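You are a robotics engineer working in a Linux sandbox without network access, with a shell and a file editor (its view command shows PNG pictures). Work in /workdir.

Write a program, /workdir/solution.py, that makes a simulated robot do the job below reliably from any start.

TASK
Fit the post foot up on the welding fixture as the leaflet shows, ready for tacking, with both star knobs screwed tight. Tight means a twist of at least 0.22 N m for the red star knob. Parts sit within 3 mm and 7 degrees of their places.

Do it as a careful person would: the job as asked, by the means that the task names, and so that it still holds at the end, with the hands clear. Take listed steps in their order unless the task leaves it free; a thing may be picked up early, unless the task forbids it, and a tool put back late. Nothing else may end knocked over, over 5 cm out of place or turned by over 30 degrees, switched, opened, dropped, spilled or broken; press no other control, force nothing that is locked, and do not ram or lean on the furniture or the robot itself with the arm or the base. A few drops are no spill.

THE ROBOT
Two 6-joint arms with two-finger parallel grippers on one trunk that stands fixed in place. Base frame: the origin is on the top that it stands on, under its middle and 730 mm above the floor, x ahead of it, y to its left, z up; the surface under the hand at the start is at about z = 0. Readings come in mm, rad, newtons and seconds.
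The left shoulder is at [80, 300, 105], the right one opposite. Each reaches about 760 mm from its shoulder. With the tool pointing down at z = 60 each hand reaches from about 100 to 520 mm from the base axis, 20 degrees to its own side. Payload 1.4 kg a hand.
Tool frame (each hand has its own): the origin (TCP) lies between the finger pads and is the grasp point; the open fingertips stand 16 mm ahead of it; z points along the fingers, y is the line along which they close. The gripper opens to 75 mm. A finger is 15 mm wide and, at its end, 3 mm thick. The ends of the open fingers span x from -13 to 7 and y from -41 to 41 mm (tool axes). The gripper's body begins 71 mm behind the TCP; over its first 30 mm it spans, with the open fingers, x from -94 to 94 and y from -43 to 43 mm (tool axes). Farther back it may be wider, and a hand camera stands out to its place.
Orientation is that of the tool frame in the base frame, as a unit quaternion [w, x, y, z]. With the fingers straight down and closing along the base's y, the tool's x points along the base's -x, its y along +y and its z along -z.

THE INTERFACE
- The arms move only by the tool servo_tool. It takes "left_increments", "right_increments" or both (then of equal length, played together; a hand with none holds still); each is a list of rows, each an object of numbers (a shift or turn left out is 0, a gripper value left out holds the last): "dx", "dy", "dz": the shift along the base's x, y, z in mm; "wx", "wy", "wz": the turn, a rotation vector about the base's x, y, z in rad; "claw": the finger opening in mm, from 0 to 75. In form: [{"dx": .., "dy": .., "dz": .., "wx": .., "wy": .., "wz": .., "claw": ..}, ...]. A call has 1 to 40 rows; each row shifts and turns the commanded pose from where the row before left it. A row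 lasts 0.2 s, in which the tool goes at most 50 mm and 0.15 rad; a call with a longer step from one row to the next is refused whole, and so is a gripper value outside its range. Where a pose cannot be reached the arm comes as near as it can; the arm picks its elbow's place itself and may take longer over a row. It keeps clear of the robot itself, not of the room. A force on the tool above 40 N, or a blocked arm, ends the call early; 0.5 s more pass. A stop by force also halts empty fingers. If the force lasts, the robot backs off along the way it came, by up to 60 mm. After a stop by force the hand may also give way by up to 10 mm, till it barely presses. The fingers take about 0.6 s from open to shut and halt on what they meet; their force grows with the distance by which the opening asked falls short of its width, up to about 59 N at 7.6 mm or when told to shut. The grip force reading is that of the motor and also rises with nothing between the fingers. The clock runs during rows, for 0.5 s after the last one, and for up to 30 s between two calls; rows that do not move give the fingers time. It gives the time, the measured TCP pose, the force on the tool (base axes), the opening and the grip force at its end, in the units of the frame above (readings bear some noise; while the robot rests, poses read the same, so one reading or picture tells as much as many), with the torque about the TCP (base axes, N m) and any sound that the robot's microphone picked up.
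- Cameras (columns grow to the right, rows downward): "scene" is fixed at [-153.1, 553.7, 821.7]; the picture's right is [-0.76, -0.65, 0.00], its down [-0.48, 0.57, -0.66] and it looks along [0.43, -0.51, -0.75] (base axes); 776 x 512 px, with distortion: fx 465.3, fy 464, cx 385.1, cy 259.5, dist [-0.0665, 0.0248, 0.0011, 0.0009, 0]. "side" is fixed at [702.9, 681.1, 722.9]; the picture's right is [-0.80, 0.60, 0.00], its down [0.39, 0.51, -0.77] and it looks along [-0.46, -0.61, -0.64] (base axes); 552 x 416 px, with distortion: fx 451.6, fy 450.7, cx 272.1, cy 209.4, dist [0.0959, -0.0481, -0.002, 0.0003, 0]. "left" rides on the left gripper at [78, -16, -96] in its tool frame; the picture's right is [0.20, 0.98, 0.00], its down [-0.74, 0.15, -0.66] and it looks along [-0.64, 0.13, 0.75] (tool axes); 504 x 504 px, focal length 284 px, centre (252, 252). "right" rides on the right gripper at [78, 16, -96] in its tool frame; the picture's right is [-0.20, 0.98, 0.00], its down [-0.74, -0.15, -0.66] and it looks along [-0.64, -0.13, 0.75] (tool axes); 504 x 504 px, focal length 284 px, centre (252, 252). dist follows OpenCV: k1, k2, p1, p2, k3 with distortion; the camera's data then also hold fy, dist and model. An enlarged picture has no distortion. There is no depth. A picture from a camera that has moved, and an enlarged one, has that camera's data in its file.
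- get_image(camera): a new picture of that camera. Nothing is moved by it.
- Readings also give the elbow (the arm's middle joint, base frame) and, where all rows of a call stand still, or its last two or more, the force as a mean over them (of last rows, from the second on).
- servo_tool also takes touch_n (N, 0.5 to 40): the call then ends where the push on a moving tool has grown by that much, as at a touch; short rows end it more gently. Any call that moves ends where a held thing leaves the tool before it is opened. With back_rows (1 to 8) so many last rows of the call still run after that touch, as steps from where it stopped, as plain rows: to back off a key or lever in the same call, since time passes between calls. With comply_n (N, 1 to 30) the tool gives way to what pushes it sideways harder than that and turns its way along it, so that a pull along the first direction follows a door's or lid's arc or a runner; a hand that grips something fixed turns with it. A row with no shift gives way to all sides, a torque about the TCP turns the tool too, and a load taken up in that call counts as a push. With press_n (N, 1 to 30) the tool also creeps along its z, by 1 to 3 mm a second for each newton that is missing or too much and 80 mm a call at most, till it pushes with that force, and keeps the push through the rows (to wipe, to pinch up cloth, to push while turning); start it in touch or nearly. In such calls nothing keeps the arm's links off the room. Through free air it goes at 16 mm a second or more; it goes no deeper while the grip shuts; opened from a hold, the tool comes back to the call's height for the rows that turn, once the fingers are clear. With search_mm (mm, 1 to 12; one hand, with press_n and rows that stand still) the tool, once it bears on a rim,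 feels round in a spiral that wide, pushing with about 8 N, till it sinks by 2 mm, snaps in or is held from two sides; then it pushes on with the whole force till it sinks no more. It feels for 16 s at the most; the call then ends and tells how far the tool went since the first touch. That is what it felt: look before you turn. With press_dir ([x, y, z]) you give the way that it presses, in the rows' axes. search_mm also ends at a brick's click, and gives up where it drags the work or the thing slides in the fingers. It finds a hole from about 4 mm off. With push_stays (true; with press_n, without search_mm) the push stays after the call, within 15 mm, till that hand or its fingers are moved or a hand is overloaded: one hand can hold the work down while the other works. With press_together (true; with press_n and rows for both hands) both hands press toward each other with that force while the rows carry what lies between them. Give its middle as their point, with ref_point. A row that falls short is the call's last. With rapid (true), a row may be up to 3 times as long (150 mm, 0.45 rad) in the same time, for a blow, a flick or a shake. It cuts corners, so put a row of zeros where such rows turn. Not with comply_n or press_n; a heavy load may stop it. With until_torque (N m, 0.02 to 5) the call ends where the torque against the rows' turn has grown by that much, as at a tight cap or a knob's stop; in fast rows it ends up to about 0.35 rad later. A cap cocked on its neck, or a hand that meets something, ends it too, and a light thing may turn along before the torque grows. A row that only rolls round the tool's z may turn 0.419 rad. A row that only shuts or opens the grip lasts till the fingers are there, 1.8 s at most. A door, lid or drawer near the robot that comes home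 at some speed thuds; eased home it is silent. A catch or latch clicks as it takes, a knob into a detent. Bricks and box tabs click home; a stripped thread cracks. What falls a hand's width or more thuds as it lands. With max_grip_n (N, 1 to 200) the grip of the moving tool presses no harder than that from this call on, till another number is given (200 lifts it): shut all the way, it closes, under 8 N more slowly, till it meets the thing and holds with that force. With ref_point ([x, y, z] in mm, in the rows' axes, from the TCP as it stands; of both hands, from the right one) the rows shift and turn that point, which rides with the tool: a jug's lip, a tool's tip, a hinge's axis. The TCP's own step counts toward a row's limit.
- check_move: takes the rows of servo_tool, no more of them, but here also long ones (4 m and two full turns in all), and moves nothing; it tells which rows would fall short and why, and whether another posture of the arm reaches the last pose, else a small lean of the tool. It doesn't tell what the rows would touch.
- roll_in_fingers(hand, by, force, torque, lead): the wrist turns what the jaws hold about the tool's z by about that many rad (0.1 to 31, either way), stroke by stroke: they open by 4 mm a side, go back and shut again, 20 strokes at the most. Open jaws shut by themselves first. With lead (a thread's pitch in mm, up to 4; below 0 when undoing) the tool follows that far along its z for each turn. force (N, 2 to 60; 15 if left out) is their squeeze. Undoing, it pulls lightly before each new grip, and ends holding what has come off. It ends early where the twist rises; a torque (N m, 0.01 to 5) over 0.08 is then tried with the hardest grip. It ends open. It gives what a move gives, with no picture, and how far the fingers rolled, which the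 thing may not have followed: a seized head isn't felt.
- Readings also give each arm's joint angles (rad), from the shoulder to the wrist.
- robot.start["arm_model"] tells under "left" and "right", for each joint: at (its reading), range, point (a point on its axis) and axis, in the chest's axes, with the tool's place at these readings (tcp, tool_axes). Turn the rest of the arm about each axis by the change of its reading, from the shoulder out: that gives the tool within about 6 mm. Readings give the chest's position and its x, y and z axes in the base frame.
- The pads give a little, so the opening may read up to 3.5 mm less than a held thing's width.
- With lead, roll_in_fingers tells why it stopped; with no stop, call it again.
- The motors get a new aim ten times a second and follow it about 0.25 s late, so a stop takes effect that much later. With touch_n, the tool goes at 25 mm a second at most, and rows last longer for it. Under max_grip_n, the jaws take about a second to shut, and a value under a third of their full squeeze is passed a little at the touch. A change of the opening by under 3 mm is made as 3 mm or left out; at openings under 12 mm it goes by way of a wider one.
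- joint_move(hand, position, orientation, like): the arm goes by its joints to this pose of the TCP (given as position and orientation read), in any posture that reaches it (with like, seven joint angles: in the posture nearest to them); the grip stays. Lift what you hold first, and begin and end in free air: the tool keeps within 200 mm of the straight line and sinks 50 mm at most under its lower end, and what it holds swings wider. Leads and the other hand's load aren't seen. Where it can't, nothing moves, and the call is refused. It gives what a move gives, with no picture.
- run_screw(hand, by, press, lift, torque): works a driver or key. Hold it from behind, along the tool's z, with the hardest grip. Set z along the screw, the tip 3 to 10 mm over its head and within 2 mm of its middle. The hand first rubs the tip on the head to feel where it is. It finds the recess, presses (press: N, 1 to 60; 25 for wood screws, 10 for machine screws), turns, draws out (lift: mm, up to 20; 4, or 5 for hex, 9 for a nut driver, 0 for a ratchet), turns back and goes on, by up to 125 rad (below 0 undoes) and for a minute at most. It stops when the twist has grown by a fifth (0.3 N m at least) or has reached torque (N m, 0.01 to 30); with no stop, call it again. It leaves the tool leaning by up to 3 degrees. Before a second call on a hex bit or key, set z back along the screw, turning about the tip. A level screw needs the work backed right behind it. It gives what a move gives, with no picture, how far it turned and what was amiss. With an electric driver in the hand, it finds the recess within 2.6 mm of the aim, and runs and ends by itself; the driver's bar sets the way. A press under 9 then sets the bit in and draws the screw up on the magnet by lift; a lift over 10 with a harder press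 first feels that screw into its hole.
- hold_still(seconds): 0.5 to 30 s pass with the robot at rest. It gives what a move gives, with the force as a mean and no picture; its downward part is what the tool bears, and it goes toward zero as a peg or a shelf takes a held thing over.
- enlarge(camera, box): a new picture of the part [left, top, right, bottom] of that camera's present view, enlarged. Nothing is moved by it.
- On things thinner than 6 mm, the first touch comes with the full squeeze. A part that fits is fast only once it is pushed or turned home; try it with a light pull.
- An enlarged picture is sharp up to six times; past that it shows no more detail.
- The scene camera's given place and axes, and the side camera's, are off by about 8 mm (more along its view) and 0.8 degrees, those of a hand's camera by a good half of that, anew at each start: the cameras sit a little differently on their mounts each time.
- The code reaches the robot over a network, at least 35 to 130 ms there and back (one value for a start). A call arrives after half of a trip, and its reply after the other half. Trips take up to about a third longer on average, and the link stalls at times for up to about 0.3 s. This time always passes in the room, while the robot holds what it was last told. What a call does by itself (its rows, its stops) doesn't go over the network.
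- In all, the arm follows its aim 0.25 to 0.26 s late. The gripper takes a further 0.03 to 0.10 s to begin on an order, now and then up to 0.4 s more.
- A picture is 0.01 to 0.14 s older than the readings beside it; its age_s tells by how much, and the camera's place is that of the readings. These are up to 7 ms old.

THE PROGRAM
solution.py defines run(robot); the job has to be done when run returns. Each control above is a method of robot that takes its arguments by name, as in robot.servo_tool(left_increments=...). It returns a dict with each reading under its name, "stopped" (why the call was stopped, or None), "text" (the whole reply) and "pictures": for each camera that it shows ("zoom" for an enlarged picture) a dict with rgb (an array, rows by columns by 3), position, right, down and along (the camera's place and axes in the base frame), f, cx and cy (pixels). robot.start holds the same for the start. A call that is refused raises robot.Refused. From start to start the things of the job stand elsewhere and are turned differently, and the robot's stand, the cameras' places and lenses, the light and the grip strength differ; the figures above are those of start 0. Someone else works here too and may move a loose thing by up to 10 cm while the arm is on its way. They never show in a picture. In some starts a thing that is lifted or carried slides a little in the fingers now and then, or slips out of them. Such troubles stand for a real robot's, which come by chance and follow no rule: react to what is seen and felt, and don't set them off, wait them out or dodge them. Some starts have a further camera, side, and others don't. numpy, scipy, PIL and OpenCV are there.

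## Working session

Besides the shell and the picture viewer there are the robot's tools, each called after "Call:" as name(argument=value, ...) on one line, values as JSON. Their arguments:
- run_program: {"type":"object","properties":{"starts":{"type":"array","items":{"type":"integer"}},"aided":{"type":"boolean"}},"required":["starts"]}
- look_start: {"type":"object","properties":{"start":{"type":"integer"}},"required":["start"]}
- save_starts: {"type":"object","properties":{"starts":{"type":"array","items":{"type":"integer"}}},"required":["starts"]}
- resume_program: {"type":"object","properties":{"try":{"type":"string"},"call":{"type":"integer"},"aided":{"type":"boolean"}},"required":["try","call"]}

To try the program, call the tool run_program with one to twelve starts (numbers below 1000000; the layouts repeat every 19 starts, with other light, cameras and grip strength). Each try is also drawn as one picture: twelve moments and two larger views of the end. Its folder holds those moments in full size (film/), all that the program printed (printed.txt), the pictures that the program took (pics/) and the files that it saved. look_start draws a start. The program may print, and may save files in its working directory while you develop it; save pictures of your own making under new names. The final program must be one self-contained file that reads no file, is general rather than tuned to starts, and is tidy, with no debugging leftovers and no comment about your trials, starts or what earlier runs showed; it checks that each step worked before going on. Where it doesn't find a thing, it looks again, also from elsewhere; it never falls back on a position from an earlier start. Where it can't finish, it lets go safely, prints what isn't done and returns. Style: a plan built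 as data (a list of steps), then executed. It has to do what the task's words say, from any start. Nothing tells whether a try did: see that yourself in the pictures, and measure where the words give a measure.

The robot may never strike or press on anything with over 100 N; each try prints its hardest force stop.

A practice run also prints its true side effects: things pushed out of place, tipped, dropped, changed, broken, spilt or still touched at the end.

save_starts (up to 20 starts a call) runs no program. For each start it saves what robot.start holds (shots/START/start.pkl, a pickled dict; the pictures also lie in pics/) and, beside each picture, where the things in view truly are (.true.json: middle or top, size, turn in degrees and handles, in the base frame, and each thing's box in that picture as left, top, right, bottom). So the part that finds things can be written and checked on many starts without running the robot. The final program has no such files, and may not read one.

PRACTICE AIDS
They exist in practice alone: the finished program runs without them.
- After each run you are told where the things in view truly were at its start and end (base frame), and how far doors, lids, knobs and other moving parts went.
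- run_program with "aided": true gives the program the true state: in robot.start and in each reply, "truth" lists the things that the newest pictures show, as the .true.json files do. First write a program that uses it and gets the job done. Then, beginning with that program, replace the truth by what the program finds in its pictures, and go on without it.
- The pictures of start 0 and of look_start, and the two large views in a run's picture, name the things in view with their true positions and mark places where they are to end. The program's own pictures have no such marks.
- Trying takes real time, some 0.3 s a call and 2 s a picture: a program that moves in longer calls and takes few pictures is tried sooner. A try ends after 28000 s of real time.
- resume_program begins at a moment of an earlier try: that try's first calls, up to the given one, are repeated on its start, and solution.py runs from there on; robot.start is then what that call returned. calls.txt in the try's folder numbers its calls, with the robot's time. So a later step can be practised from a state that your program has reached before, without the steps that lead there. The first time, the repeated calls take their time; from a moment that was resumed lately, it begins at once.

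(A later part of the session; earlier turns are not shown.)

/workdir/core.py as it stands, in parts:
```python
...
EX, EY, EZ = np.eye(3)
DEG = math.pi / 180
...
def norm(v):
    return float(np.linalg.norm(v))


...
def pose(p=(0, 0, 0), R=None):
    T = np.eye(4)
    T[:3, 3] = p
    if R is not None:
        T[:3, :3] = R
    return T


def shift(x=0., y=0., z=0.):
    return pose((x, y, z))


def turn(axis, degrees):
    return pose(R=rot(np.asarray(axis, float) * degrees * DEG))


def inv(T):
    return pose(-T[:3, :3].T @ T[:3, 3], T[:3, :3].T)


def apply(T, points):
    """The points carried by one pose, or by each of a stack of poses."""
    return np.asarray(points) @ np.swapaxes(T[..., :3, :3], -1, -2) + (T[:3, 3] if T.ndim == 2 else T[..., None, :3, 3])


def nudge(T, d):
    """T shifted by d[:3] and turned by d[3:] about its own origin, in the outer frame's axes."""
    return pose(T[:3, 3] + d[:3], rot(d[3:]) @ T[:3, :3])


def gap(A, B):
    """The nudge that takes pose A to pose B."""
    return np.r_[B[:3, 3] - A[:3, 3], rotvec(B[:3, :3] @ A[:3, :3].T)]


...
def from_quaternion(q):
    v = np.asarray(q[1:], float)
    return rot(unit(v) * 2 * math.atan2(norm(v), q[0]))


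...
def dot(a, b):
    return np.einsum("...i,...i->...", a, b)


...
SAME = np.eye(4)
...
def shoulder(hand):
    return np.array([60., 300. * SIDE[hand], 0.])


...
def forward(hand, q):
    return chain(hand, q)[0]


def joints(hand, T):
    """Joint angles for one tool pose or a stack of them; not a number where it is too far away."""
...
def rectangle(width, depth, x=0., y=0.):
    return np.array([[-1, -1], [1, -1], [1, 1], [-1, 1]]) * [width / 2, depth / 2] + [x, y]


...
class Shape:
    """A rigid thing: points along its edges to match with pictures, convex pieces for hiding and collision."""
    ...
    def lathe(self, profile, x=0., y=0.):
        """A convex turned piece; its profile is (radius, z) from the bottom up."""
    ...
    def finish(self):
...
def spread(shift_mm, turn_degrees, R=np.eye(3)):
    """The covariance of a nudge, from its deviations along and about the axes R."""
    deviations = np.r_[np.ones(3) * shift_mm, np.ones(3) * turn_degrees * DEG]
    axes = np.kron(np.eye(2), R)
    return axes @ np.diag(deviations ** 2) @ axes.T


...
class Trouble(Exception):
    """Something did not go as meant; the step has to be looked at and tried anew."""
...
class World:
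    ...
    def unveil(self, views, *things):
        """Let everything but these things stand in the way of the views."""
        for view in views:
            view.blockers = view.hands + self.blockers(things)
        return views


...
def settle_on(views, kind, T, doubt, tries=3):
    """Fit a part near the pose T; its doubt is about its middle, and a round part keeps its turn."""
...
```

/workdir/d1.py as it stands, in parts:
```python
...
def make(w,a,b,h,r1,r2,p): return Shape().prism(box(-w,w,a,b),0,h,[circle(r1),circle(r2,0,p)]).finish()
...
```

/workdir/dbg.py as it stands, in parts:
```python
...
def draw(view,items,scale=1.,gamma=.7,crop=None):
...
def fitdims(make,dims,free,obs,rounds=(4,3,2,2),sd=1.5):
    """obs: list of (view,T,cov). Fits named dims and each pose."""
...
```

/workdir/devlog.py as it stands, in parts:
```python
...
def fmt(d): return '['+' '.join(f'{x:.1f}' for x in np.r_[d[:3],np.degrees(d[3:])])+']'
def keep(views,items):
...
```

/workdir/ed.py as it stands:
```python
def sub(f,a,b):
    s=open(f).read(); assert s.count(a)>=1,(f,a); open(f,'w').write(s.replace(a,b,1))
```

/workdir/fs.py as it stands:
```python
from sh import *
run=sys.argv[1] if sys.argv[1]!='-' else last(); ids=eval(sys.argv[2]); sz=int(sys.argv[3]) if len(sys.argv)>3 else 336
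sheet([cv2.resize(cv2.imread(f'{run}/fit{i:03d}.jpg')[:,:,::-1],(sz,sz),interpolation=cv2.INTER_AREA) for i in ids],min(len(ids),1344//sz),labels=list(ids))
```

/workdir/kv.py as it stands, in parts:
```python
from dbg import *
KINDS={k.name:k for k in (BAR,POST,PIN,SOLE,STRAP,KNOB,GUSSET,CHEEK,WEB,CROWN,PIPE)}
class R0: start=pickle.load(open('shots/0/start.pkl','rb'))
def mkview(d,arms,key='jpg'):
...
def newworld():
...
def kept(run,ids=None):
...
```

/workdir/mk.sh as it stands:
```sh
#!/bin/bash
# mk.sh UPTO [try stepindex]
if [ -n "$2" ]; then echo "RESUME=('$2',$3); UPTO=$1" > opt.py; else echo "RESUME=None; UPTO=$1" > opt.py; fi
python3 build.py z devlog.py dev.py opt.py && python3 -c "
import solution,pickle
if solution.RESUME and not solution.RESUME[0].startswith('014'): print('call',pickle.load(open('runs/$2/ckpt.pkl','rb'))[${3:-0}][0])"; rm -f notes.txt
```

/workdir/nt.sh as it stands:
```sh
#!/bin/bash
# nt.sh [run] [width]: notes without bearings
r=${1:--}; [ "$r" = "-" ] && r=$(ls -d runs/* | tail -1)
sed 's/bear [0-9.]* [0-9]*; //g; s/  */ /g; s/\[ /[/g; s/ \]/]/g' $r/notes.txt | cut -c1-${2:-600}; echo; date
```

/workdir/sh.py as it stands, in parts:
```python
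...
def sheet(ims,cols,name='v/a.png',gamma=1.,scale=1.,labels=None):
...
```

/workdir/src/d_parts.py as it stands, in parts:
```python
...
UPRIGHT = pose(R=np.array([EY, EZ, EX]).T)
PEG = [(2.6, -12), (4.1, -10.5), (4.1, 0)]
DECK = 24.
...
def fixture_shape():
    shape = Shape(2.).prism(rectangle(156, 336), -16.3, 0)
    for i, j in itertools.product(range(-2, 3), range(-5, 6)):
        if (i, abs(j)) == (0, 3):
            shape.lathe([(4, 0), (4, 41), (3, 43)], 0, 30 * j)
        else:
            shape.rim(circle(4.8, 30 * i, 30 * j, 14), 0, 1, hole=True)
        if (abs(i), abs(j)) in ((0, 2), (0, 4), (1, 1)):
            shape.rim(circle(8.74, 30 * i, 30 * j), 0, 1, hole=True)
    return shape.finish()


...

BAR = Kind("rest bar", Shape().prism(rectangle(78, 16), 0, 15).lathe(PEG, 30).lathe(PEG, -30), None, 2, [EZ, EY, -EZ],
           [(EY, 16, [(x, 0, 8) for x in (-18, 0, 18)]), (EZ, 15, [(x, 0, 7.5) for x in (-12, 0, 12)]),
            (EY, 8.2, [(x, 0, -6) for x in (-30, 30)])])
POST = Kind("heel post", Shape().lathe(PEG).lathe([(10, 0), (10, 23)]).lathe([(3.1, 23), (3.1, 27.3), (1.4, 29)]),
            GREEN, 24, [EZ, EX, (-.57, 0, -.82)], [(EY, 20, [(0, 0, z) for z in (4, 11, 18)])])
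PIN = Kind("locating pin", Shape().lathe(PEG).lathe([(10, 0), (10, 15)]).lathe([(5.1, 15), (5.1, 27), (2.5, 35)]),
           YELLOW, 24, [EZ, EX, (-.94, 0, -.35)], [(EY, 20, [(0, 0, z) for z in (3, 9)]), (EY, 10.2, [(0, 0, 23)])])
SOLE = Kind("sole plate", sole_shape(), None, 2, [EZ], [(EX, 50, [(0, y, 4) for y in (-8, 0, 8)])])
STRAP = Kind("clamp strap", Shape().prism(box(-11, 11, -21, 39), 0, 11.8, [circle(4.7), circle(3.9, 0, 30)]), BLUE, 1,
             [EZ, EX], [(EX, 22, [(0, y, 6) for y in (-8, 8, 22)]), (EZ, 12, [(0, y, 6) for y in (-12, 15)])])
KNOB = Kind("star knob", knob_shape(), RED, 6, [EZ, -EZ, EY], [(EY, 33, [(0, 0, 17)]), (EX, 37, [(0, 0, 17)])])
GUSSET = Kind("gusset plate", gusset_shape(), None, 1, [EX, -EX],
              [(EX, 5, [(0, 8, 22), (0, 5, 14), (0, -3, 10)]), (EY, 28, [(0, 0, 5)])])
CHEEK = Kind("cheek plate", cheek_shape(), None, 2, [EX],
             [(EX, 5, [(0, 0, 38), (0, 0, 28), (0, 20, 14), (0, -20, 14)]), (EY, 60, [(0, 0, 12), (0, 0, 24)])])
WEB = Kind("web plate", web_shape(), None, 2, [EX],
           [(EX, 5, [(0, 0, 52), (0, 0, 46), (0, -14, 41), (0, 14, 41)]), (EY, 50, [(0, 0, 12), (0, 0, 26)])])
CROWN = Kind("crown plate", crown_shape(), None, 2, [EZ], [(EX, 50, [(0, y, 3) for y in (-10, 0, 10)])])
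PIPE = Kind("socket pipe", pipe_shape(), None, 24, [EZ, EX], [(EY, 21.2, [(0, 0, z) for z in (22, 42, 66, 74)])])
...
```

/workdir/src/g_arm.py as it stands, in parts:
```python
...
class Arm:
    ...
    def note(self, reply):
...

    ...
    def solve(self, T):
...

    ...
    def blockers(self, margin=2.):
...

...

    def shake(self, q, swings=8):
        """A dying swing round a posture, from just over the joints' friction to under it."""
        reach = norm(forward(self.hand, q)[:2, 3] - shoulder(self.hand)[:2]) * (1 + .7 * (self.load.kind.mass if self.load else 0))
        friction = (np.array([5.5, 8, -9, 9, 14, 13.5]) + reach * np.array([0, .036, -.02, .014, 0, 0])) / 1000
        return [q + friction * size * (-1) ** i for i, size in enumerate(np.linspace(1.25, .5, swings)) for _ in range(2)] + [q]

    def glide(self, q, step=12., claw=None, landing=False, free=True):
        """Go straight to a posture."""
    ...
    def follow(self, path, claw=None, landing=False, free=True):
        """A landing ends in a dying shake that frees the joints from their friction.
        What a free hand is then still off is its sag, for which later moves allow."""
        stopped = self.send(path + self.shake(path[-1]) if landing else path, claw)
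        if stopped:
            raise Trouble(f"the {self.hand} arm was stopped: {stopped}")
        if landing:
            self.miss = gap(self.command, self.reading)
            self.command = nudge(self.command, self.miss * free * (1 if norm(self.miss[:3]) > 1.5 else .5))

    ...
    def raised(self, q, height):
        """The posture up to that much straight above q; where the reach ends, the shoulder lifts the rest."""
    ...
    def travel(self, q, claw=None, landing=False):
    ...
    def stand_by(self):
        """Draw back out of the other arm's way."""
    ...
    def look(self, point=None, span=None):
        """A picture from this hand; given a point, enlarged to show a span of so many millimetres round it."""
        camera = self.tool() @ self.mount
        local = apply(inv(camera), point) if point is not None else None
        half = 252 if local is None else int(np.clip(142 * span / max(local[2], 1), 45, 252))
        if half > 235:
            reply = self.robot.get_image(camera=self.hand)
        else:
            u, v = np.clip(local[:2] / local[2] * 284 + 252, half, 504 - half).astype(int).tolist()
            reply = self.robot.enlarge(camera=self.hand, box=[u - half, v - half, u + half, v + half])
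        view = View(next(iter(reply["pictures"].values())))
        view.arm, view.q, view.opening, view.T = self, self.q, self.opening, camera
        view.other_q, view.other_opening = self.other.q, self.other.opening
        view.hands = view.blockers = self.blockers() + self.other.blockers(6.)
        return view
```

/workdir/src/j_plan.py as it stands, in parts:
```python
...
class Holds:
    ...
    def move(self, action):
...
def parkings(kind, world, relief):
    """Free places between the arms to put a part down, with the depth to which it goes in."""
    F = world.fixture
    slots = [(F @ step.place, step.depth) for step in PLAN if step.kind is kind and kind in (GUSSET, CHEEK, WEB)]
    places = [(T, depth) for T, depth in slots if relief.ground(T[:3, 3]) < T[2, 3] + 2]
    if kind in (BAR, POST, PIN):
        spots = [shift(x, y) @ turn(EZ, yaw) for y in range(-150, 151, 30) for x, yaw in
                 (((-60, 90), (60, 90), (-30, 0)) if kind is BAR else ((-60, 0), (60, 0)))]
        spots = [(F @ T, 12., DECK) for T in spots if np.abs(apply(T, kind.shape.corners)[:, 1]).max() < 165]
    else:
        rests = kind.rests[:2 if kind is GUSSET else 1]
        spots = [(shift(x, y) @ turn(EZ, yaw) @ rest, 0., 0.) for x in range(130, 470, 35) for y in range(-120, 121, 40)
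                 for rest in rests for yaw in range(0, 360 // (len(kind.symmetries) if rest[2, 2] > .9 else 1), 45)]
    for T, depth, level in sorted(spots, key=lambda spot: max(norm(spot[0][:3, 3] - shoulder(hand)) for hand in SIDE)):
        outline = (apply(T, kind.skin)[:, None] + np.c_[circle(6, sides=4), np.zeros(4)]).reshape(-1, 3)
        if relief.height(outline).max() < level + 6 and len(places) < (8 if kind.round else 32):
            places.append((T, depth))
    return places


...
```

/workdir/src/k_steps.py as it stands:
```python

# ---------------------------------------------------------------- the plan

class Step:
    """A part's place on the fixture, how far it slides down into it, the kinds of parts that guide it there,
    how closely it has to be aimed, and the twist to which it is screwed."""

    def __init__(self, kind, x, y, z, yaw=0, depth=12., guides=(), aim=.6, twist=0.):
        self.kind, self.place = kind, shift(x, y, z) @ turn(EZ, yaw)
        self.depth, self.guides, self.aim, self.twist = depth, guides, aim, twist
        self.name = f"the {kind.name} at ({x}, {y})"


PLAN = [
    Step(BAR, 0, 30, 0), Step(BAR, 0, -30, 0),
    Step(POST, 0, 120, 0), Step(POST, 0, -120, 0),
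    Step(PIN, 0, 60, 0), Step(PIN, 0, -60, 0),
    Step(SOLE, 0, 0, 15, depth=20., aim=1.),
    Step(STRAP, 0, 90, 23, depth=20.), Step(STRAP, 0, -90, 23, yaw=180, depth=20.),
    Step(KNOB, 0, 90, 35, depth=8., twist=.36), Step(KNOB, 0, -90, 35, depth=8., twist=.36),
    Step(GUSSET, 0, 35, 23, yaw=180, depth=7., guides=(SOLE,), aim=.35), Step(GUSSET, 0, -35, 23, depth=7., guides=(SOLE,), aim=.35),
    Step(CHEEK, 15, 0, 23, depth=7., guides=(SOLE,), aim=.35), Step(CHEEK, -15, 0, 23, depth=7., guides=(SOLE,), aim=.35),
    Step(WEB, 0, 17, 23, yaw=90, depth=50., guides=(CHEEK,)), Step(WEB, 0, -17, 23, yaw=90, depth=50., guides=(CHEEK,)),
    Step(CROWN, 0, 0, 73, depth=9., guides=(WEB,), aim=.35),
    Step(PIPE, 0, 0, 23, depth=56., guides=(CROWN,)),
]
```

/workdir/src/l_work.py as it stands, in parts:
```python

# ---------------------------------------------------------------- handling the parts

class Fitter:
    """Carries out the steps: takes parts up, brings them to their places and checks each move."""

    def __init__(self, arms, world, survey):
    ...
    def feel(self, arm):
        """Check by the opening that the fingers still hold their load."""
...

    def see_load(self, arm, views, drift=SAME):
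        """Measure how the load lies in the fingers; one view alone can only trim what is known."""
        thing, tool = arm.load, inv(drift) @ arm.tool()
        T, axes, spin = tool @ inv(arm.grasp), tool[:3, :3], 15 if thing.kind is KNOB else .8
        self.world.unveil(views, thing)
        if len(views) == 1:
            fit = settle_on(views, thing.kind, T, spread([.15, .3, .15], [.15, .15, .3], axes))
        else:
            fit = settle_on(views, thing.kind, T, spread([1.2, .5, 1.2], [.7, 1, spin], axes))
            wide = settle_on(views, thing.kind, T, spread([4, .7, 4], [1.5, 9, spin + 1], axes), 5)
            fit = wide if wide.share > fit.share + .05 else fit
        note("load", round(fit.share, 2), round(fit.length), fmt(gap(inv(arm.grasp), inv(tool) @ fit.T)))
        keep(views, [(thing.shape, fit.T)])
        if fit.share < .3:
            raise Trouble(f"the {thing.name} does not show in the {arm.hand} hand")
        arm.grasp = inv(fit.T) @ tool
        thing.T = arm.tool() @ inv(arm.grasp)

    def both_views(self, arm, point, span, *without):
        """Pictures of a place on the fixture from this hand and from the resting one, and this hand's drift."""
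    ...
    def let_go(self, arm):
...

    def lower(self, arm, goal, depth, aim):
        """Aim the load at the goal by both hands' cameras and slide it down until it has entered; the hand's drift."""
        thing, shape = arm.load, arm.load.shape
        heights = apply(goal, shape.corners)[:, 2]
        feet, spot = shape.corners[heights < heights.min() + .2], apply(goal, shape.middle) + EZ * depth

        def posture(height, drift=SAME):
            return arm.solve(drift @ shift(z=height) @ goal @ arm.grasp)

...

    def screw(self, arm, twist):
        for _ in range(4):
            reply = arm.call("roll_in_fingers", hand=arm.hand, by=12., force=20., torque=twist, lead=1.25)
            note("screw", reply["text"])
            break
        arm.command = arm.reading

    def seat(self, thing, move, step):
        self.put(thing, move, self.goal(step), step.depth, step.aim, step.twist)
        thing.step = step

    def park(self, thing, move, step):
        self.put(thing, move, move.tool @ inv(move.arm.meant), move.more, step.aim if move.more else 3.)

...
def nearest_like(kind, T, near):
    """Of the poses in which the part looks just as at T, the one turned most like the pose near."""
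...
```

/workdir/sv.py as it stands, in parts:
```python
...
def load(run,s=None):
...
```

Call:
resume_program(try="022_start0", call=247, aided=true)

```text
start 0: the program ran to its end; ended at 974 s after 70 calls; force stops 0; side effects: fit strap is still touched; picture: runs/024_start0/film.png
truly, at the start (base frame, mm): slotted sole plate middle [420.0, -320.0, 18.0], turned -90.0 degrees; crown plate middle [420.0, -460.0, 17.0], turned -90.0 degrees; socket pipe middle [402.0, -62.0, 43.0], turned -85.0 degrees; rest bar middle [190.0, 440.0, 14.0], turned -87.0 degrees; locating pin middle [576.0, 173.0, 24.0], turned -176.0 degrees; heel post middle [397.0, 32.0, 21.0], turned 91.0 degrees; clamp strap middle [485.0, 299.0, 6.0], turned -63.0 degrees; gusset plate middle [272.0, -479.0, 31.0], turned -90.0 degrees; cheek plate middle [272.0, -330.0, 40.0], turned -90.0 degrees; web plate middle [272.0, -408.0, 36.0], turned -90.0 degrees; rest bar middle [99.0, 24.0, 14.0], turned 115.0 degrees; locating pin middle [150.0, 321.0, 24.0], turned 100.0 degrees; heel post middle [364.0, 427.0, 21.0], turned 104.0 degrees; clamp strap middle [163.0, 111.0, 6.0], turned -154.0 degrees; gusset plate middle [328.0, -479.0, 31.0], turned -90.0 degrees; cheek plate middle [328.0, -330.0, 40.0], turned -90.0 degrees
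truly, at the end (base frame, mm): slotted sole plate middle [304.0, -66.0, 42.0], turned -90.0 degrees; crown plate middle [420.0, -460.0, 17.0], turned -90.0 degrees; socket pipe middle [402.0, -62.0, 43.0], turned -85.0 degrees; rest bar middle [305.0, -35.0, 25.0], turned -90.0 degrees; locating pin middle [305.0, -125.0, 35.0], turned -101.0 degrees; heel post middle [305.0, -185.0, 32.0], turned -180.0 degrees; clamp strap middle [307.0, 28.0, 95.0], turned 89.0 degrees; gusset plate middle [272.0, -479.0, 31.0], turned -90.0 degrees; cheek plate middle [272.0, -330.0, 40.0], turned -90.0 degrees; web plate middle [272.0, -408.0, 36.0], turned -90.0 degrees; rest bar middle [305.0, -95.0, 25.0], turned -90.0 degrees; locating pin middle [305.0, -5.0, 35.0], turned -65.0 degrees; heel post middle [305.0, 55.0, 32.0], turned -16.0 degrees; clamp strap middle [163.0, 111.0, 6.0], turned -154.0 degrees; gusset plate middle [328.0, -479.0, 31.0], turned -90.0 degrees; cheek plate middle [328.0, -330.0, 40.0], turned -90.0 degrees
[-0.9   0.51  1.22  1.4   0.05  0.57] [  0.   -1.5  22.2 -20.7   0.    0. ] [ 5.5 21.2 16.3 14.1 14.  13.5]
still [0.   0.12 0.1  0.19 0.65 0.99 0.87 0.55 0.17]
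shake mean [ 0.8 -0.2  2.2  0.7 -1.9 -6.4  2.8 -2.1 -1.3] sd [0.63 0.67 1.09 1.3  1.88 4.42 2.32 1.31 1.99]
b6u4r3 mean [ 1.4 -0.6  1.3  0.2  1.1 -7.   0.6 -5.1 -4.8] sd [0.57 0.64 0.97 1.46 3.48 5.77 2.93 2.02 2.19]
b6u4r1 mean [ 0.6 -0.1  1.5 -0.1 -0.1 -6.1  3.3 -3.4 -2.6] sd [0.42 0.44 1.35 0.94 3.94 3.98 3.02 1.   1.52]
b3u4r5 mean [  1.7  -0.6   2.8   1.5  -0.9 -10.6   3.2  -2.5  -1.2] sd [0.58 0.52 1.96 1.52 3.06 6.69 3.94 1.68 2.12]
b12u4r3 mean [ 1.2 -0.8  0.7 -0.7  4.1 -9.   2.6 -4.6 -2.8] sd [0.6  0.42 0.96 1.11 1.52 5.09 2.76 0.68 1.19]
```

```bash
cd /workdir && python3 -c "
import pickle,numpy as np
np.set_printoptions(linewidth=200,suppress=True)
O=pickle.load(open('runs/024_start0/out.pkl','rb'))
for k in ('shake','b6u4r1','b12u4r3'):
    print(k); print(O[k].T.round(1))
"
```

```text
shake
[[  0.6   0.8   0.3   0.9  -0.3   1.2   1.2   1.6   1.1   0.6   2.    0.1]
 [ -0.5  -0.1   0.5  -0.4  -0.   -0.6  -0.9  -0.   -1.2   1.   -0.7   1. ]
 [  2.2   2.7   1.    1.7   1.4   2.8   3.8   2.9   3.1   0.5   3.5   0.5]
 [ -0.2   1.3   1.    0.9  -1.6  -0.1   0.5   3.1  -1.2   2.2   1.9   0.4]
 [ -4.3  -0.3  -0.7   0.2  -2.2  -5.8  -4.4  -2.2  -1.7  -1.2  -0.4   0.1]
 [ -3.3 -10.8  -2.9  -7.6  -2.3  -3.6  -9.9  -9.1 -10.8  -0.  -14.4  -1.5]
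 [ -0.4   7.2   3.7   3.5   2.8  -2.2   2.4   3.5   2.9   1.6   5.2   4. ]
 [ -1.3  -0.7   0.   -0.6  -2.3  -3.9  -2.   -1.3  -3.6  -2.   -3.6  -3.6]
 [ -0.3  -1.6   3.8   0.8  -1.6  -3.1  -2.6  -2.8  -1.4  -0.6  -3.9  -2.3]]
b6u4r1
[[  0.5   0.2   0.7   1.    0.7   1.6   0.5   0.1   0.1   0.4   0.6   1.1]
 [ -0.1  -0.   -0.2   0.1  -0.3  -1.1  -0.5   0.3   0.2  -0.4   0.8   0. ]
 [  0.2   3.3   3.1   1.4   0.    3.7   2.4  -0.1   0.6  -0.1   1.8   2.2]
 [ -0.3  -0.7   0.6   1.2   0.2   0.7  -1.8  -0.6  -0.9  -1.3   0.9   1. ]
 [  5.   -6.   -6.7  -3.    3.5  -3.1  -1.6   2.4   0.8   3.5  -1.6   5.1]
 [ -7.7  -4.9  -3.3  -1.5  -5.1 -11.5  -7.6  -2.7  -3.2  -4.5  -4.6 -16.1]
 [  5.3   3.2   0.1  -1.    1.9   2.8   3.8   2.8   3.    1.5   4.9  11.6]
 [ -3.6  -3.3  -1.6  -3.   -2.   -2.   -5.   -3.6  -4.   -4.   -4.3  -4. ]
 [ -3.1  -3.6  -2.4  -1.7   0.2   0.4  -3.2  -3.4  -3.7  -4.1  -2.   -4.6]]
b12u4r3
[[  1.5   0.5   1.5   1.4   1.6   0.6   0.2   1.8   1.8   0.2   1.8   1.3]
 [ -0.8  -0.9  -1.    0.   -0.8  -0.2  -0.7  -1.5  -0.8  -0.6  -0.6  -1.5]
 [  0.1   0.3   1.9   0.2   1.5   0.   -1.    2.7   0.1   0.4   1.3   1. ]
 [  0.   -1.7  -0.6   1.2   0.2  -0.7  -2.4  -0.8  -0.2  -2.1   0.9  -1.7]
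 [  5.8   5.6   4.8   2.7   4.6   1.1   3.3   3.7   5.3   1.8   4.5   5.8]
 [ -9.   -9.3 -15.1  -4.8 -13.1  -1.5  -0.6 -17.   -8.4  -4.2 -12.1 -12.9]
 [  1.8   4.2   6.9   0.7   5.1  -1.   -2.1   6.    0.1   0.9   4.3   3.8]
 [ -4.3  -4.   -4.6  -4.3  -4.6  -4.3  -4.   -5.3  -6.6  -4.3  -4.6  -4.6]
 [ -2.8  -4.5  -0.7  -1.6  -2.7  -3.5  -2.3  -3.8  -3.1  -4.9  -1.9  -1.8]]
```

```bash
cd /workdir && python3 -c "
import pickle,numpy as np
np.set_printoptions(linewidth=220,suppress=True)
O=pickle.load(open('runs/024_start0/out.pkl','rb')); L=pickle.load(open('runs/024_start0/log.pkl','rb'))
Q=np.array([r['left_joint angles'] for n,k,r in L[1:]])*1000; Q=Q[10:].reshape(5,12,6); m=Q.mean((0,1))
for i,k in enumerate(O):
    if k in ('shake','b12u4r3'):
      print(k)
      for j in (1,2,3): print(' act',(Q[i,:,j]-m[j]).round(0),' tgt',(Q[i,:,j]-m[j]-O[k][:,3+j]).round(0))
print(L[-1][1]); print(L[11][1]['left_increments'][:7])
"; cat an2.py | head -30
```

```text
from dbg import *
def trace(run,hand,lo=0,hi=999,cmd0=None):
    L=pickle.load(open(run+'/log.pkl','rb')); rd=lambda r:pose(r[hand+'_position'],from_quaternion(r[hand+'_orientation']))
    C=rd(L[0][2]); t=L[0][2]['clock']
    for i,(n,k,r) in enumerate(L):
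        rows=k.get(hand+'_increments')
        if rows:
            q0=joints(hand,C)
            for x in rows: C=nudge(C,np.array([x.get(c,0) for c in ROW_KEYS]))
            if lo<=i<=hi: print(i,len(rows),'t',round(r['clock']-t,1),'dq',((joints(hand,C)-q0)*1000).round(),'err',((joints(hand,rd(r))-joints(hand,C))*1000).round(),gap(C,rd(r))[:3].round(1),round(r[hand+'_gripper_width']))
        t=r.get('clock',t)
if __name__=='__main__': trace(sys.argv[1],sys.argv[2],int(sys.argv[3]),int(sys.argv[4]))Traceback (most recent call last):
  File "<string>", line 5, in <module>
    Q=np.array([r['left_joint angles'] for n,k,r in L[1:]])*1000; Q=Q[10:].reshape(5,12,6); m=Q.mean((0,1))
                                                                    ~~~~~~~~~~~~~~^^^^^^^^
ValueError: cannot reshape array of size 420 into shape (5,12,6)
```

```bash
cd /workdir && python3 -c "
from core import *
import pickle
np.set_printoptions(linewidth=220,suppress=True)
O=pickle.load(open('runs/024_start0/out.pkl','rb')); L=pickle.load(open('runs/024_start0/log.pkl','rb'))
print(L[-1][2]['left_joint angles'],joints('left',pose(L[-1][2]['left_position'],from_quaternion(L[-1][2]['left_orientation']))))
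Q=np.array([r['left_joint angles'] for n,k,r in L[1:]])*1000; Q=Q[10:].reshape(5,12,7); m=Q.mean((0,1))
for i,k in enumerate(O):
    if k in ('shake','b12u4r3'):
      print(k)
      for j,jj in ((1,1),(2,3),(3,4)): print(' act',(Q[i,:,jj]-m[jj]).round(0),' tgt',(Q[i,:,jj]-m[jj]-O[k][:,3+j]).round(0))
print(L[-1][1]); print(L[11][1]['left_increments'][:5])
"
```

```text
[0.899, 0.522, 0.0, 1.199, 1.405, 1.529, -0.572] [-0.89860136  0.52299473  1.19841897  1.40481934  0.04410127  0.57278719]
shake
 act [-0. -0. -2. -4. -7.  3.  3.  3. -0. -0. -2. -2.]  tgt [ 4.  0. -1. -4. -5.  9.  7.  5.  1.  1. -2. -2.]
 act [ -3.  -4.   9.   6.  13. -10. -13. -10.  -4.   8.  -4.   9.]  tgt [-0.  6. 11. 13. 15. -7. -4. -1.  6.  8. 10. 10.]
 act [-0.  5. -0. -2. -2.  1.  3.  5. -0. -0.  1. -0.]  tgt [ 0. -2. -4. -6. -5.  3.  0.  1. -3. -2. -4. -4.]
b12u4r3
 act [-0.  5.  7.  1.  1. -4. -4. 10. 14.  5. 12. 12.]  tgt [-6. -1.  2. -2. -4. -5. -7.  6.  9.  3.  7.  6.]
 act [  8.   1. -10.   8.  -3.  15.  16. -18. -13.  -1. -17. -15.]  tgt [17. 10.  5. 12. 10. 16. 16. -1. -5.  3. -5. -2.]
 act [-2. -0.  5. -2.  1. -5. -7.  7.  3.  1.  7.  5.]  tgt [-4. -4. -2. -3. -4. -4. -5.  1.  3. -0.  3.  1.]
{'left_increments': [{'dx': -2.8, 'dy': -1.9, 'dz': -2.5, 'wx': 0.061, 'wy': 0.001, 'wz': 0.014}, {'dx': 0.0, 'dy': 0.0, 'dz': -0.0, 'wx': -0.0, 'wy': -0.0, 'wz': 0.0}, {'dx': 0.0, 'dy': 0.0, 'dz': -0.0, 'wx': -0.0, 'wy': -0.0, 'wz': 0.0}, {'dx': 0.9, 'dy': 0.9, 'dz': 3.9, 'wx': -0.044, 'wy': -0.001, 'wz': -0.012}, {'dx': 0.8, 'dy': 0.5, 'dz': -0.7, 'wx': -0.008, 'wy': 0.0, 'wz': -0.001}, {'dx': 0.9, 'dy': 0.5, 'dz': -0.7, 'wx': -0.009, 'wy': 0.0, 'wz': -0.001}]}
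[{'dx': 0.3, 'dy': -0.8, 'dz': 0.2, 'wx': -0.0, 'wy': -0.001, 'wz': -0.002}, {'dx': 0.6, 'dy': -0.5, 'dz': -4.5, 'wx': 0.006, 'wy': 0.028, 'wz': -0.01}, {'dx': 0.0, 'dy': 0.0, 'dz': 0.0, 'wx': 0.0, 'wy': 0.0, 'wz': 0.0}, {'dx': -1.2, 'dy': 0.9, 'dz': 8.6, 'wx': -0.013, 'wy': -0.053, 'wz': 0.02}, {'dx': -0.0, 'dy': 0.0, 'dz': -0.0, 'wx': -0.0, 'wy': -0.0, 'wz': -0.0}]
```

```bash
cd /workdir && python3 fs.py runs/021_start0 "[6,7,8]" 448; python3 an2.py runs/021_start0 left 19 32
```

```text
19 34 t 8.0 dq [-177. -551.  857. -197.  292. -610.] err [ -6.  -8. -21.  35. -34.  -1.] [2.5 3.2 4.5] 26
21 22 t 5.2 dq [   1.   50.   83. -127.   11.   -5.] err [ -4. -12. -26.  38. -33.   0.] [3.7 1.6 6.3] 26
22 18 t 4.2 dq [-1.  1.  7. -2. -1. -0.] err [ -4. -12. -20.  38. -35.   0.] [3.  3.5 4.8] 26
23 2 t 1.4 dq [0. 0. 0. 0. 0. 0.] err [ -2. -11. -20.  35. -35.   2.] [3.7 3.2 4.5] 16
24 4 t 1.3 dq [  2. -36. -58.  94.  -0.   2.] err [ -1.  12. -10.  27. -34.   1.] [ 2.5  5.8 -3.1] 16
25 40 t 8.8 dq [-119.  413. -880.  376. -340. 2816.] err [ 31. -27.  13.  -2.  60.   1.] [0.1 4.8 3.2] 16
26 38 t 8.2 dq [ -22.  133.  121. -249.  -61.  630.] err [ 22.  12. -32.  45.  46.  24.] [ 0.9  3.4 -0.3] 16
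29 21 t 5.3 dq [  5. -24. -12.   6. -13.  12.] err [ 20.  17. -26.  47.  50.  24.] [-1.1  4.8 -4.5] 16
30 18 t 4.2 dq [ 2. -5. -7. -1. -4. -1.] err [ 20.  20. -31.  49.  52.  28.] [-1.   3.7 -4.4] 16
31 18 t 4.2 dq [-0. -2.  3. -1. -1. -2.] err [ 21.  17. -32.  47.  51.  25.] [-0.1  3.5 -3.1] 16
32 20 t 4.6 dq [ -1.   5.  32. -32.   1.   1.] err [ 22.  15. -32.  47.  51.  26.] [ 0.3  3.3 -2.1] 16
```

View /workdir/v/a.png

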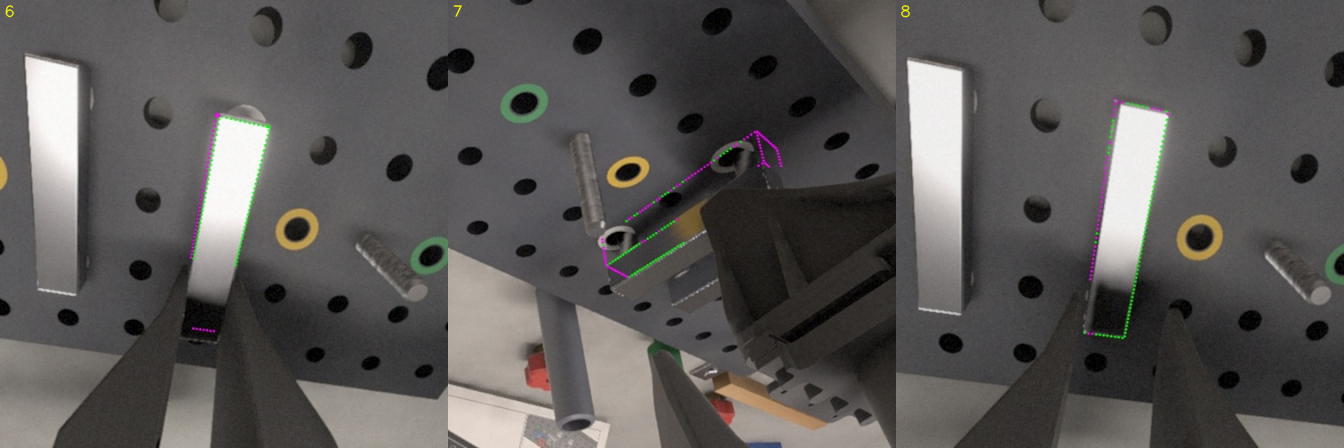

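```bash
cd /workdir && python3 -c "
import pickle
L=pickle.load(open('runs/022_start0/log.pkl','rb'))
S={(t['name'],tuple(t['size']),tuple(t['foot_top_z'])) for n,k,r in L for t in r.get('truth',[]) if 'strap' not in t['name'] or t['centre'][2]<10}
for s in sorted(S): print(s)
"; python3 an2.py runs/014_start0 left 0 96 | tail -8 | cut -c1-150
```

```text
('cheek plate', (60.0, 5.0, 57.0), (11.0, 68.0))
('clamp strap', (60.0, 22.0, 12.0), (0.0, 12.0))
('clamp strap', (60.0, 22.0, 12.0), (0.0, 16.0))
('clamp strap', (60.0, 22.0, 12.0), (3.0, 16.0))
('crown plate', (70.0, 50.0, 6.0), (14.0, 20.0))
('gusset plate', (28.0, 5.0, 39.0), (11.0, 50.0))
('heel post', (20.0, 20.0, 41.0), (11.0, 52.0))
('locating pin', (20.0, 20.0, 47.0), (11.0, 58.0))
('rest bar', (16.0, 78.0, 27.0), (11.0, 38.0))
('slotted sole plate', (160.0, 50.0, 8.0), (14.0, 22.0))
('slotted sole plate', (160.0, 50.0, 8.0), (22.0, 33.0))
('slotted sole plate', (160.0, 50.0, 8.0), (38.0, 46.0))
('slotted sole plate', (160.0, 50.0, 8.0), (38.0, 47.0))
('slotted sole plate', (160.0, 50.0, 8.0), (55.0, 64.0))
('slotted sole plate', (160.0, 50.0, 8.0), (62.0, 72.0))
('slotted sole plate', (160.0, 50.0, 8.0), (64.0, 77.0))
('socket pipe', (21.0, 21.0, 85.0), (0.0, 85.0))
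('web plate', (50.0, 5.0, 59.0), (6.0, 65.0))Traceback (most recent call last):
  File "/workdir/an2.py", line 12, in <module>
    if __name__=='__main__': trace(sys.argv[1],sys.argv[2],int(sys.argv[3]),int(sys.argv[4]))
                             ~~~~~^^^^^^^^^^^^^^^^^^^^^^^^^^^^^^^^^^^^^^^^^^^^^^^^^^^^^^^^^^^
  File "/workdir/an2.py", line 3, in trace
    L=pickle.load(open(run+'/log.pkl','rb')); rd=lambda r:pose(r[hand+'_position'],from_quaternion(r[hand+'_orientation']))
                  ~~~~^^^^^^^^^^^^^^^^^^^^^
FileNotFoundError: [Errno 2] No such file or directory: 'runs/014_start0/log.pkl'
```

```bash
cd /workdir && cat > d2.py <<'EOF'
from kv import *
def peg(L,r,c): return [(r-c,-L),(r,-L+c),(r,0)]
def run(ids,make,dims,free,r='021_start0'):
    V=kept(r,ids); obs=[(v,v.d['item'][0][1],spread(1.5,[1,1,.5])) for v in V]
    d,Ts=fitdims(make,dims,free,obs,rounds=(5,4,3,3,2,2)); sh=make(**d)
    print([round(float(T[2,3]),1) for T in Ts])
    return [cv2.resize(draw(v,[(sh,T)],scale=1.5,crop=330),(330,330)) for v,T in zip(V,Ts)]
ims=run([10,17,12,19,15,16,20,21],lambda L,r,c,R,h,n,H,e:Shape().lathe(peg(L,r,c)).lathe([(R,0),(R,h)]).lathe([(n,h),(n,h+H-e),(n-e,h+H)]).finish(),dict(L=12.5,r=4.1,c=1.5,R=10,h=22.5,n=3.1,H=6,e=1.7),['L','r','h','H','n'])[:4]
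ims+=run([22,29,24,31,27,28,32,33],lambda L,r,c,R,h,n,H,e,t:Shape().lathe(peg(L,r,c)).lathe([(R,0),(R,h)]).lathe([(n,h),(n,h+H-e),(t,h+H)]).finish(),dict(L=12.5,r=4.1,c=1.5,R=10,h=14.5,n=5.1,H=20,e=8,t=2.5),['L','r','h','H','n','t'])[:4]
sheet(ims,4)
EOF
python3 d2.py
```

```text
L=13.27(0.25) r=4.18(0.11) h=22.15(0.12) H=5.91(0.09) n=3.12(0.04)
[13.4, 13.8, 44.9, 51.4, 24.3, 23.7, 24.4, 23.6]
L=12.92(0.22) r=4.70(0.10) h=13.79(0.16) H=20.48(0.17) n=5.12(0.03) t=2.56(0.04)
[12.4, 13.8, 41.8, 46.4, 25.0, 23.7, 24.5, 23.8]
```

View /workdir/v/a.png

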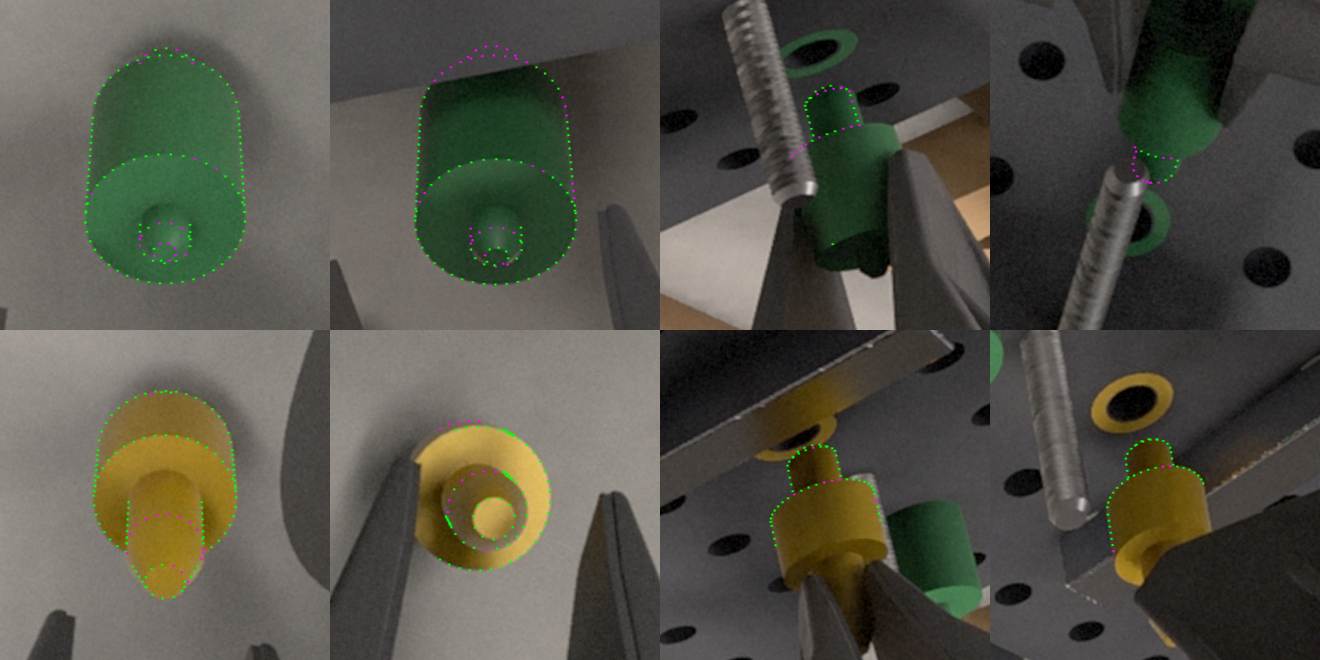

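```bash
cd /workdir && python3 - <<'EOF'
from ed import sub
f='src/d_parts.py'
sub(f,"PEG = [(2.6, -12), (4.1, -10.5), (4.1, 0)]","PEG = [(2.6, -13), (4.2, -11.4), (4.2, 0)]")
sub(f,"rectangle(78, 16), 0, 15)","rectangle(78, 16), 0, 14)")
sub(f,"[(x, 0, 8) for x in (-18, 0, 18)]), (EZ, 15, [(x, 0, 7.5)","[(x, 0, 7.5) for x in (-18, 0, 18)]), (EZ, 14, [(x, 0, 7)")
sub(f,"(EY, 8.2, [(x, 0, -6)","(EY, 8.4, [(x, 0, -7)")
sub(f,"[(10, 0), (10, 23)]).lathe([(3.1, 23), (3.1, 27.3), (1.4, 29)])","[(10, 0), (10, 22)]).lathe([(3.1, 22), (3.1, 26.3), (1.4, 28)])")
sub(f,"for z in (4, 11, 18)","for z in (4, 11, 17)")
sub(f,"[(10, 0), (10, 15)]).lathe([(5.1, 15), (5.1, 27), (2.5, 35)])","[(10, 0), (10, 14)]).lathe([(5.1, 14), (5.1, 26), (2.5, 34)])")
sub(f,"for z in (3, 9)]), (EY, 10.2, [(0, 0, 23)])","for z in (3, 8)]), (EY, 10.2, [(0, 0, 22)])")
sub(f,"[(4, 0), (4, 41), (3, 43)]","[(4, 0), (4, 41.3), (3, 42.5)]")
open('src/k_steps.py','w').write('''

# ---------------------------------------------------------------- the plan

class Step:
    """A part's place on the fixture, how far it slides down into it, the kinds of parts that guide it there,
    and the twist to which it is screwed."""

    def __init__(self, kind, x, y, z, yaw=0, depth=13., guides=(), twist=0.):
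        self.kind, self.place = kind, shift(x, y, z) @ turn(EZ, yaw)
        self.depth, self.guides, self.twist = depth, guides, twist
        self.name = f"the {kind.name} at ({x}, {y})"


PLAN = [
    Step(BAR, 0, 30, 0), Step(BAR, 0, -30, 0),
    Step(POST, 0, 120, 0), Step(POST, 0, -120, 0),
    Step(PIN, 0, 60, 0), Step(PIN, 0, -60, 0),
    Step(SOLE, 0, 0, 14, depth=18.),
    Step(STRAP, 0, 90, 22, depth=20.), Step(STRAP, 0, -90, 22, yaw=180, depth=20.),
    Step(KNOB, 0, 90, 34, depth=8., twist=.36), Step(KNOB, 0, -90, 34, depth=8., twist=.36),
    Step(GUSSET, 0, 35, 22, yaw=180, depth=7., guides=(SOLE,)), Step(GUSSET, 0, -35, 22, depth=7., guides=(SOLE,)),
    Step(CHEEK, 15, 0, 22, depth=7., guides=(SOLE,)), Step(CHEEK, -15, 0, 22, depth=7., guides=(SOLE,)),
    Step(WEB, 0, 17, 22, yaw=90, depth=50., guides=(CHEEK,)), Step(WEB, 0, -17, 22, yaw=90, depth=50., guides=(CHEEK,)),
    Step(CROWN, 0, 0, 72, depth=9., guides=(WEB,)),
    Step(PIPE, 0, 0, 22, depth=56., guides=(CROWN,)),
]
''')
f='src/g_arm.py'
sub(f,'''    def shake(self, q, swings=8):
        """A dying swing round a posture, from just over the joints' friction to under it."""
        reach = norm(forward(self.hand, q)[:2, 3] - shoulder(self.hand)[:2]) * (1 + .7 * (self.load.kind.mass if self.load else 0))
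        friction = (np.array([5.5, 8, -9, 9, 14, 13.5]) + reach * np.array([0, .036, -.02, .014, 0, 0])) / 1000
        return [q + friction * size * (-1) ** i for i, size in enumerate(np.linspace(1.25, .5, swings)) for _ in range(2)] + [q]
''','''    def friction(self, q):
        """The angles by which friction holds the joints back from their aims."""
        reach = norm(forward(self.hand, q)[:2, 3] - shoulder(self.hand)[:2]) * (1 + .7 * (self.load.kind.mass if self.load else 0))
        return (np.array([5.5, 8, 11, 9, 15, 14.5]) + reach * np.array([0, .036, .022, .014, 0, 0])) / 1000

    def shake(self, q, swings=7):
        """A dying swing round a posture, from just over the joints' friction to under it."""
        swing = self.friction(q) * [1, 1, -1, 1, 1, 1]
        return [q + swing * size * (-1) ** i for i, size in enumerate(np.linspace(1.25, .55, swings)) for _ in range(2)] + [q]

    def dip(self, high, low):
        """Rise to one posture and sink to a lower one, each joint pushed past its friction; the miss."""
        push = self.friction(high) * np.where(low < high - .004, -1, 1)
        self.follow([high - 1.4 * push] * 3 + list(np.linspace(high, low, 4)[1:] + push))
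        return gap(forward(self.hand, low), self.reading)

    def allow_for(self, miss):
        """Take it that the arm will miss its next aims by as much."""
        self.command = nudge(self.command, miss)
''')
sub(f,"self.command = nudge(self.command, self.miss * free * (1 if norm(self.miss[:3]) > 1.5 else .5))","self.allow_for(self.miss * free * (1 if norm(self.miss[:3]) > 2.5 else .5))")
sub(f,"self.other.blockers(6.)","self.other.blockers(3.)")
s=open('src/l_work.py').read()
i=s.index('    def lower('); j=s.index('    def screw(')
s=s[:i]+'''    def probe(self, arm, goal, depth, drift):
        """Dip the load again and again where its hole most likely is; the drift with which it went in, if it did."""
        thing, level = arm.load, 0.
        heights = apply(goal, thing.shape.corners)[:, 2]
        foot = thing.shape.corners[heights < heights.min() + .2].mean(0)
        spots = np.dstack(np.meshgrid(*[np.arange(-3, 3.1, .25)] * 2))
        belief = np.exp(-dot(spots, spots) / 1.) + .06 * np.exp(-dot(spots, spots) / 5.)

        def posture(height):
            return arm.solve(drift @ shift(*spot, depth + height) @ goal @ arm.grasp)

        def landed():
            return apply(inv(drift) @ thing.T, foot) - apply(goal, foot) - EZ * depth

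        for _ in range(10):
            spot = spots.reshape(-1, 2)[np.argmax(cv2.GaussianBlur(belief, (0, 0), 2.4))]
            arm.dip(posture(level + 4), posture(-min(depth + 1, 10)))
            touch = landed()
            if -ENTERED * min(depth, 10) < touch[2] < -1:
                arm.glide(posture(-min(depth, 10)), landing=True, free=False)
            note("dip", spot, touch.round(1), landed()[2].round(1))
            if landed()[2] < -ENTERED * min(depth, 10):
                return pose(landed() * [1, 1, 0]) @ drift
            arm.allow_for(np.r_[.45 * (touch[:2] - spot), 0, 0, 0, 0])
            belief *= 1 - .85 * np.exp(-(np.linalg.norm(spots - touch[:2], axis=2) / .8) ** 3)
            level = max(touch[2], 0)

    def lower(self, arm, goal, depth):
        """Aim the load at the goal by both hands' cameras and feel it into its hole; the hand's drift."""
        thing, drift, felt = arm.load, SAME, arm.grasp

        def posture(height):
            return arm.solve(drift @ shift(z=depth + height) @ goal @ arm.grasp)

        arm.other.stand_by()
        arm.travel(posture(17))
        for attempt in range(4):
            arm.allow_for(arm.dip(posture(17 - 4 * bool(attempt)), posture(10 - 3 * bool(attempt))))
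            self.feel(arm)
            views, drift = self.both_views(arm, thing.middle - 5 * EZ, 2 * thing.shape.radius + 80)
            arm.grasp = felt
            self.see_load(arm, views, drift, widely=attempt % 2)
            entered = self.probe(arm, goal, depth, drift) if depth else drift
            if entered is not None:
                return entered
        arm.glide(posture(17))
        raise Trouble(f"the {thing.name} would not go in")

    def put(self, thing, move, goal, depth, twist=0.):
        arm = move.arm
        goal = nearest_like(thing.kind, goal, move.tool @ inv(arm.meant))
        drift = self.lower(arm, goal, depth)
        if not twist:
            arm.glide(arm.solve(drift @ shift(z=-3 if depth else -1) @ goal @ arm.grasp), 5., landing=True, free=False)
        note("down", round((inv(drift) @ thing.T)[2, 3] - goal[2, 3], 1), arm.force)
        if twist:
            self.screw(arm, twist)
        self.let_go(arm)
        thing.T, thing.depth = goal, depth
        arm.glide(arm.raised(arm.aim, 35), 7.)
        views, _ = self.both_views(arm, thing.middle, 2 * thing.shape.radius + 80, thing)
        fit = settle_on(self.world.unveil(views, thing), thing.kind, goal, spread([1, 1, 2], [2, 2, 15 if thing.kind is KNOB else 1.5]))
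        off = gap(goal, fit.T)
        note("sits", round(fit.share, 2), fmt(off))
        keep(views, [(thing.shape, fit.T)])
        if fit.share < .35 or norm(off[:3]) > 2.5 or norm(off[3:5]) > 5 * DEG:
            raise Trouble(f"the {thing.name} does not sit in its place")
        thing.T = settle_on(views, thing.kind, nudge(goal, off * [1, 1, 0, 0, 0, 1]), spread([.5, .5, .03], [.05, .05, 1])).T

'''+s[j:]
s=s.replace("step.depth, step.aim, step.twist","step.depth, step.twist").replace("move.more, step.aim if move.more else 3.)","move.more)")
s=s.replace("# ---------------------------------------------------------------- handling the parts\n","# ---------------------------------------------------------------- handling the parts\n\nENTERED = .5\n\n")
i=s.index('    def see_load('); j=s.index('        note("load"')
s=s[:i]+'''    def see_load(self, arm, views, drift=SAME, widely=False):
        """Measure how the load lies in the fingers: near where it was felt, unless it has plainly slid."""
        thing, tool = arm.load, inv(drift) @ arm.tool()
        T, axes, spin = tool @ inv(arm.grasp), tool[:3, :3], 15 if thing.kind is KNOB else .8
        self.world.unveil(views, thing)
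        fit = settle_on(views, thing.kind, T, spread([1.2, .5, 1.2], [.7, 1, spin], axes))
        wide = settle_on(views, thing.kind, T, spread([4, .7, 4], [1.5, 9, spin + 1], axes), 5)
        note("narrow/wide", round(fit.share, 2), round(wide.share, 2))
        if wide.share > fit.share + (.02 if widely else .3 if thing.kind is BAR else .12):
            fit = wide
'''+s[j:]
open('src/l_work.py','w').write(s)
sub('src/j_plan.py',"spots = [(F @ T, 12., DECK)","spots = [(F @ T, 13., DECK)")
EOF
python3 - <<'EOF'
import pickle
C=pickle.load(open('/workdir/runs/022_start0/ckpt.pkl','rb'))
for n,T,d,s in C[7][1]['things']:
    if n=='sole plate': T[2,3]-=1
pickle.dump(C,open('/workdir/runs/022_start0/ckpt.pkl','wb'))
EOF
./mk.sh 9 022_start0 7
```

```text
call 235
```

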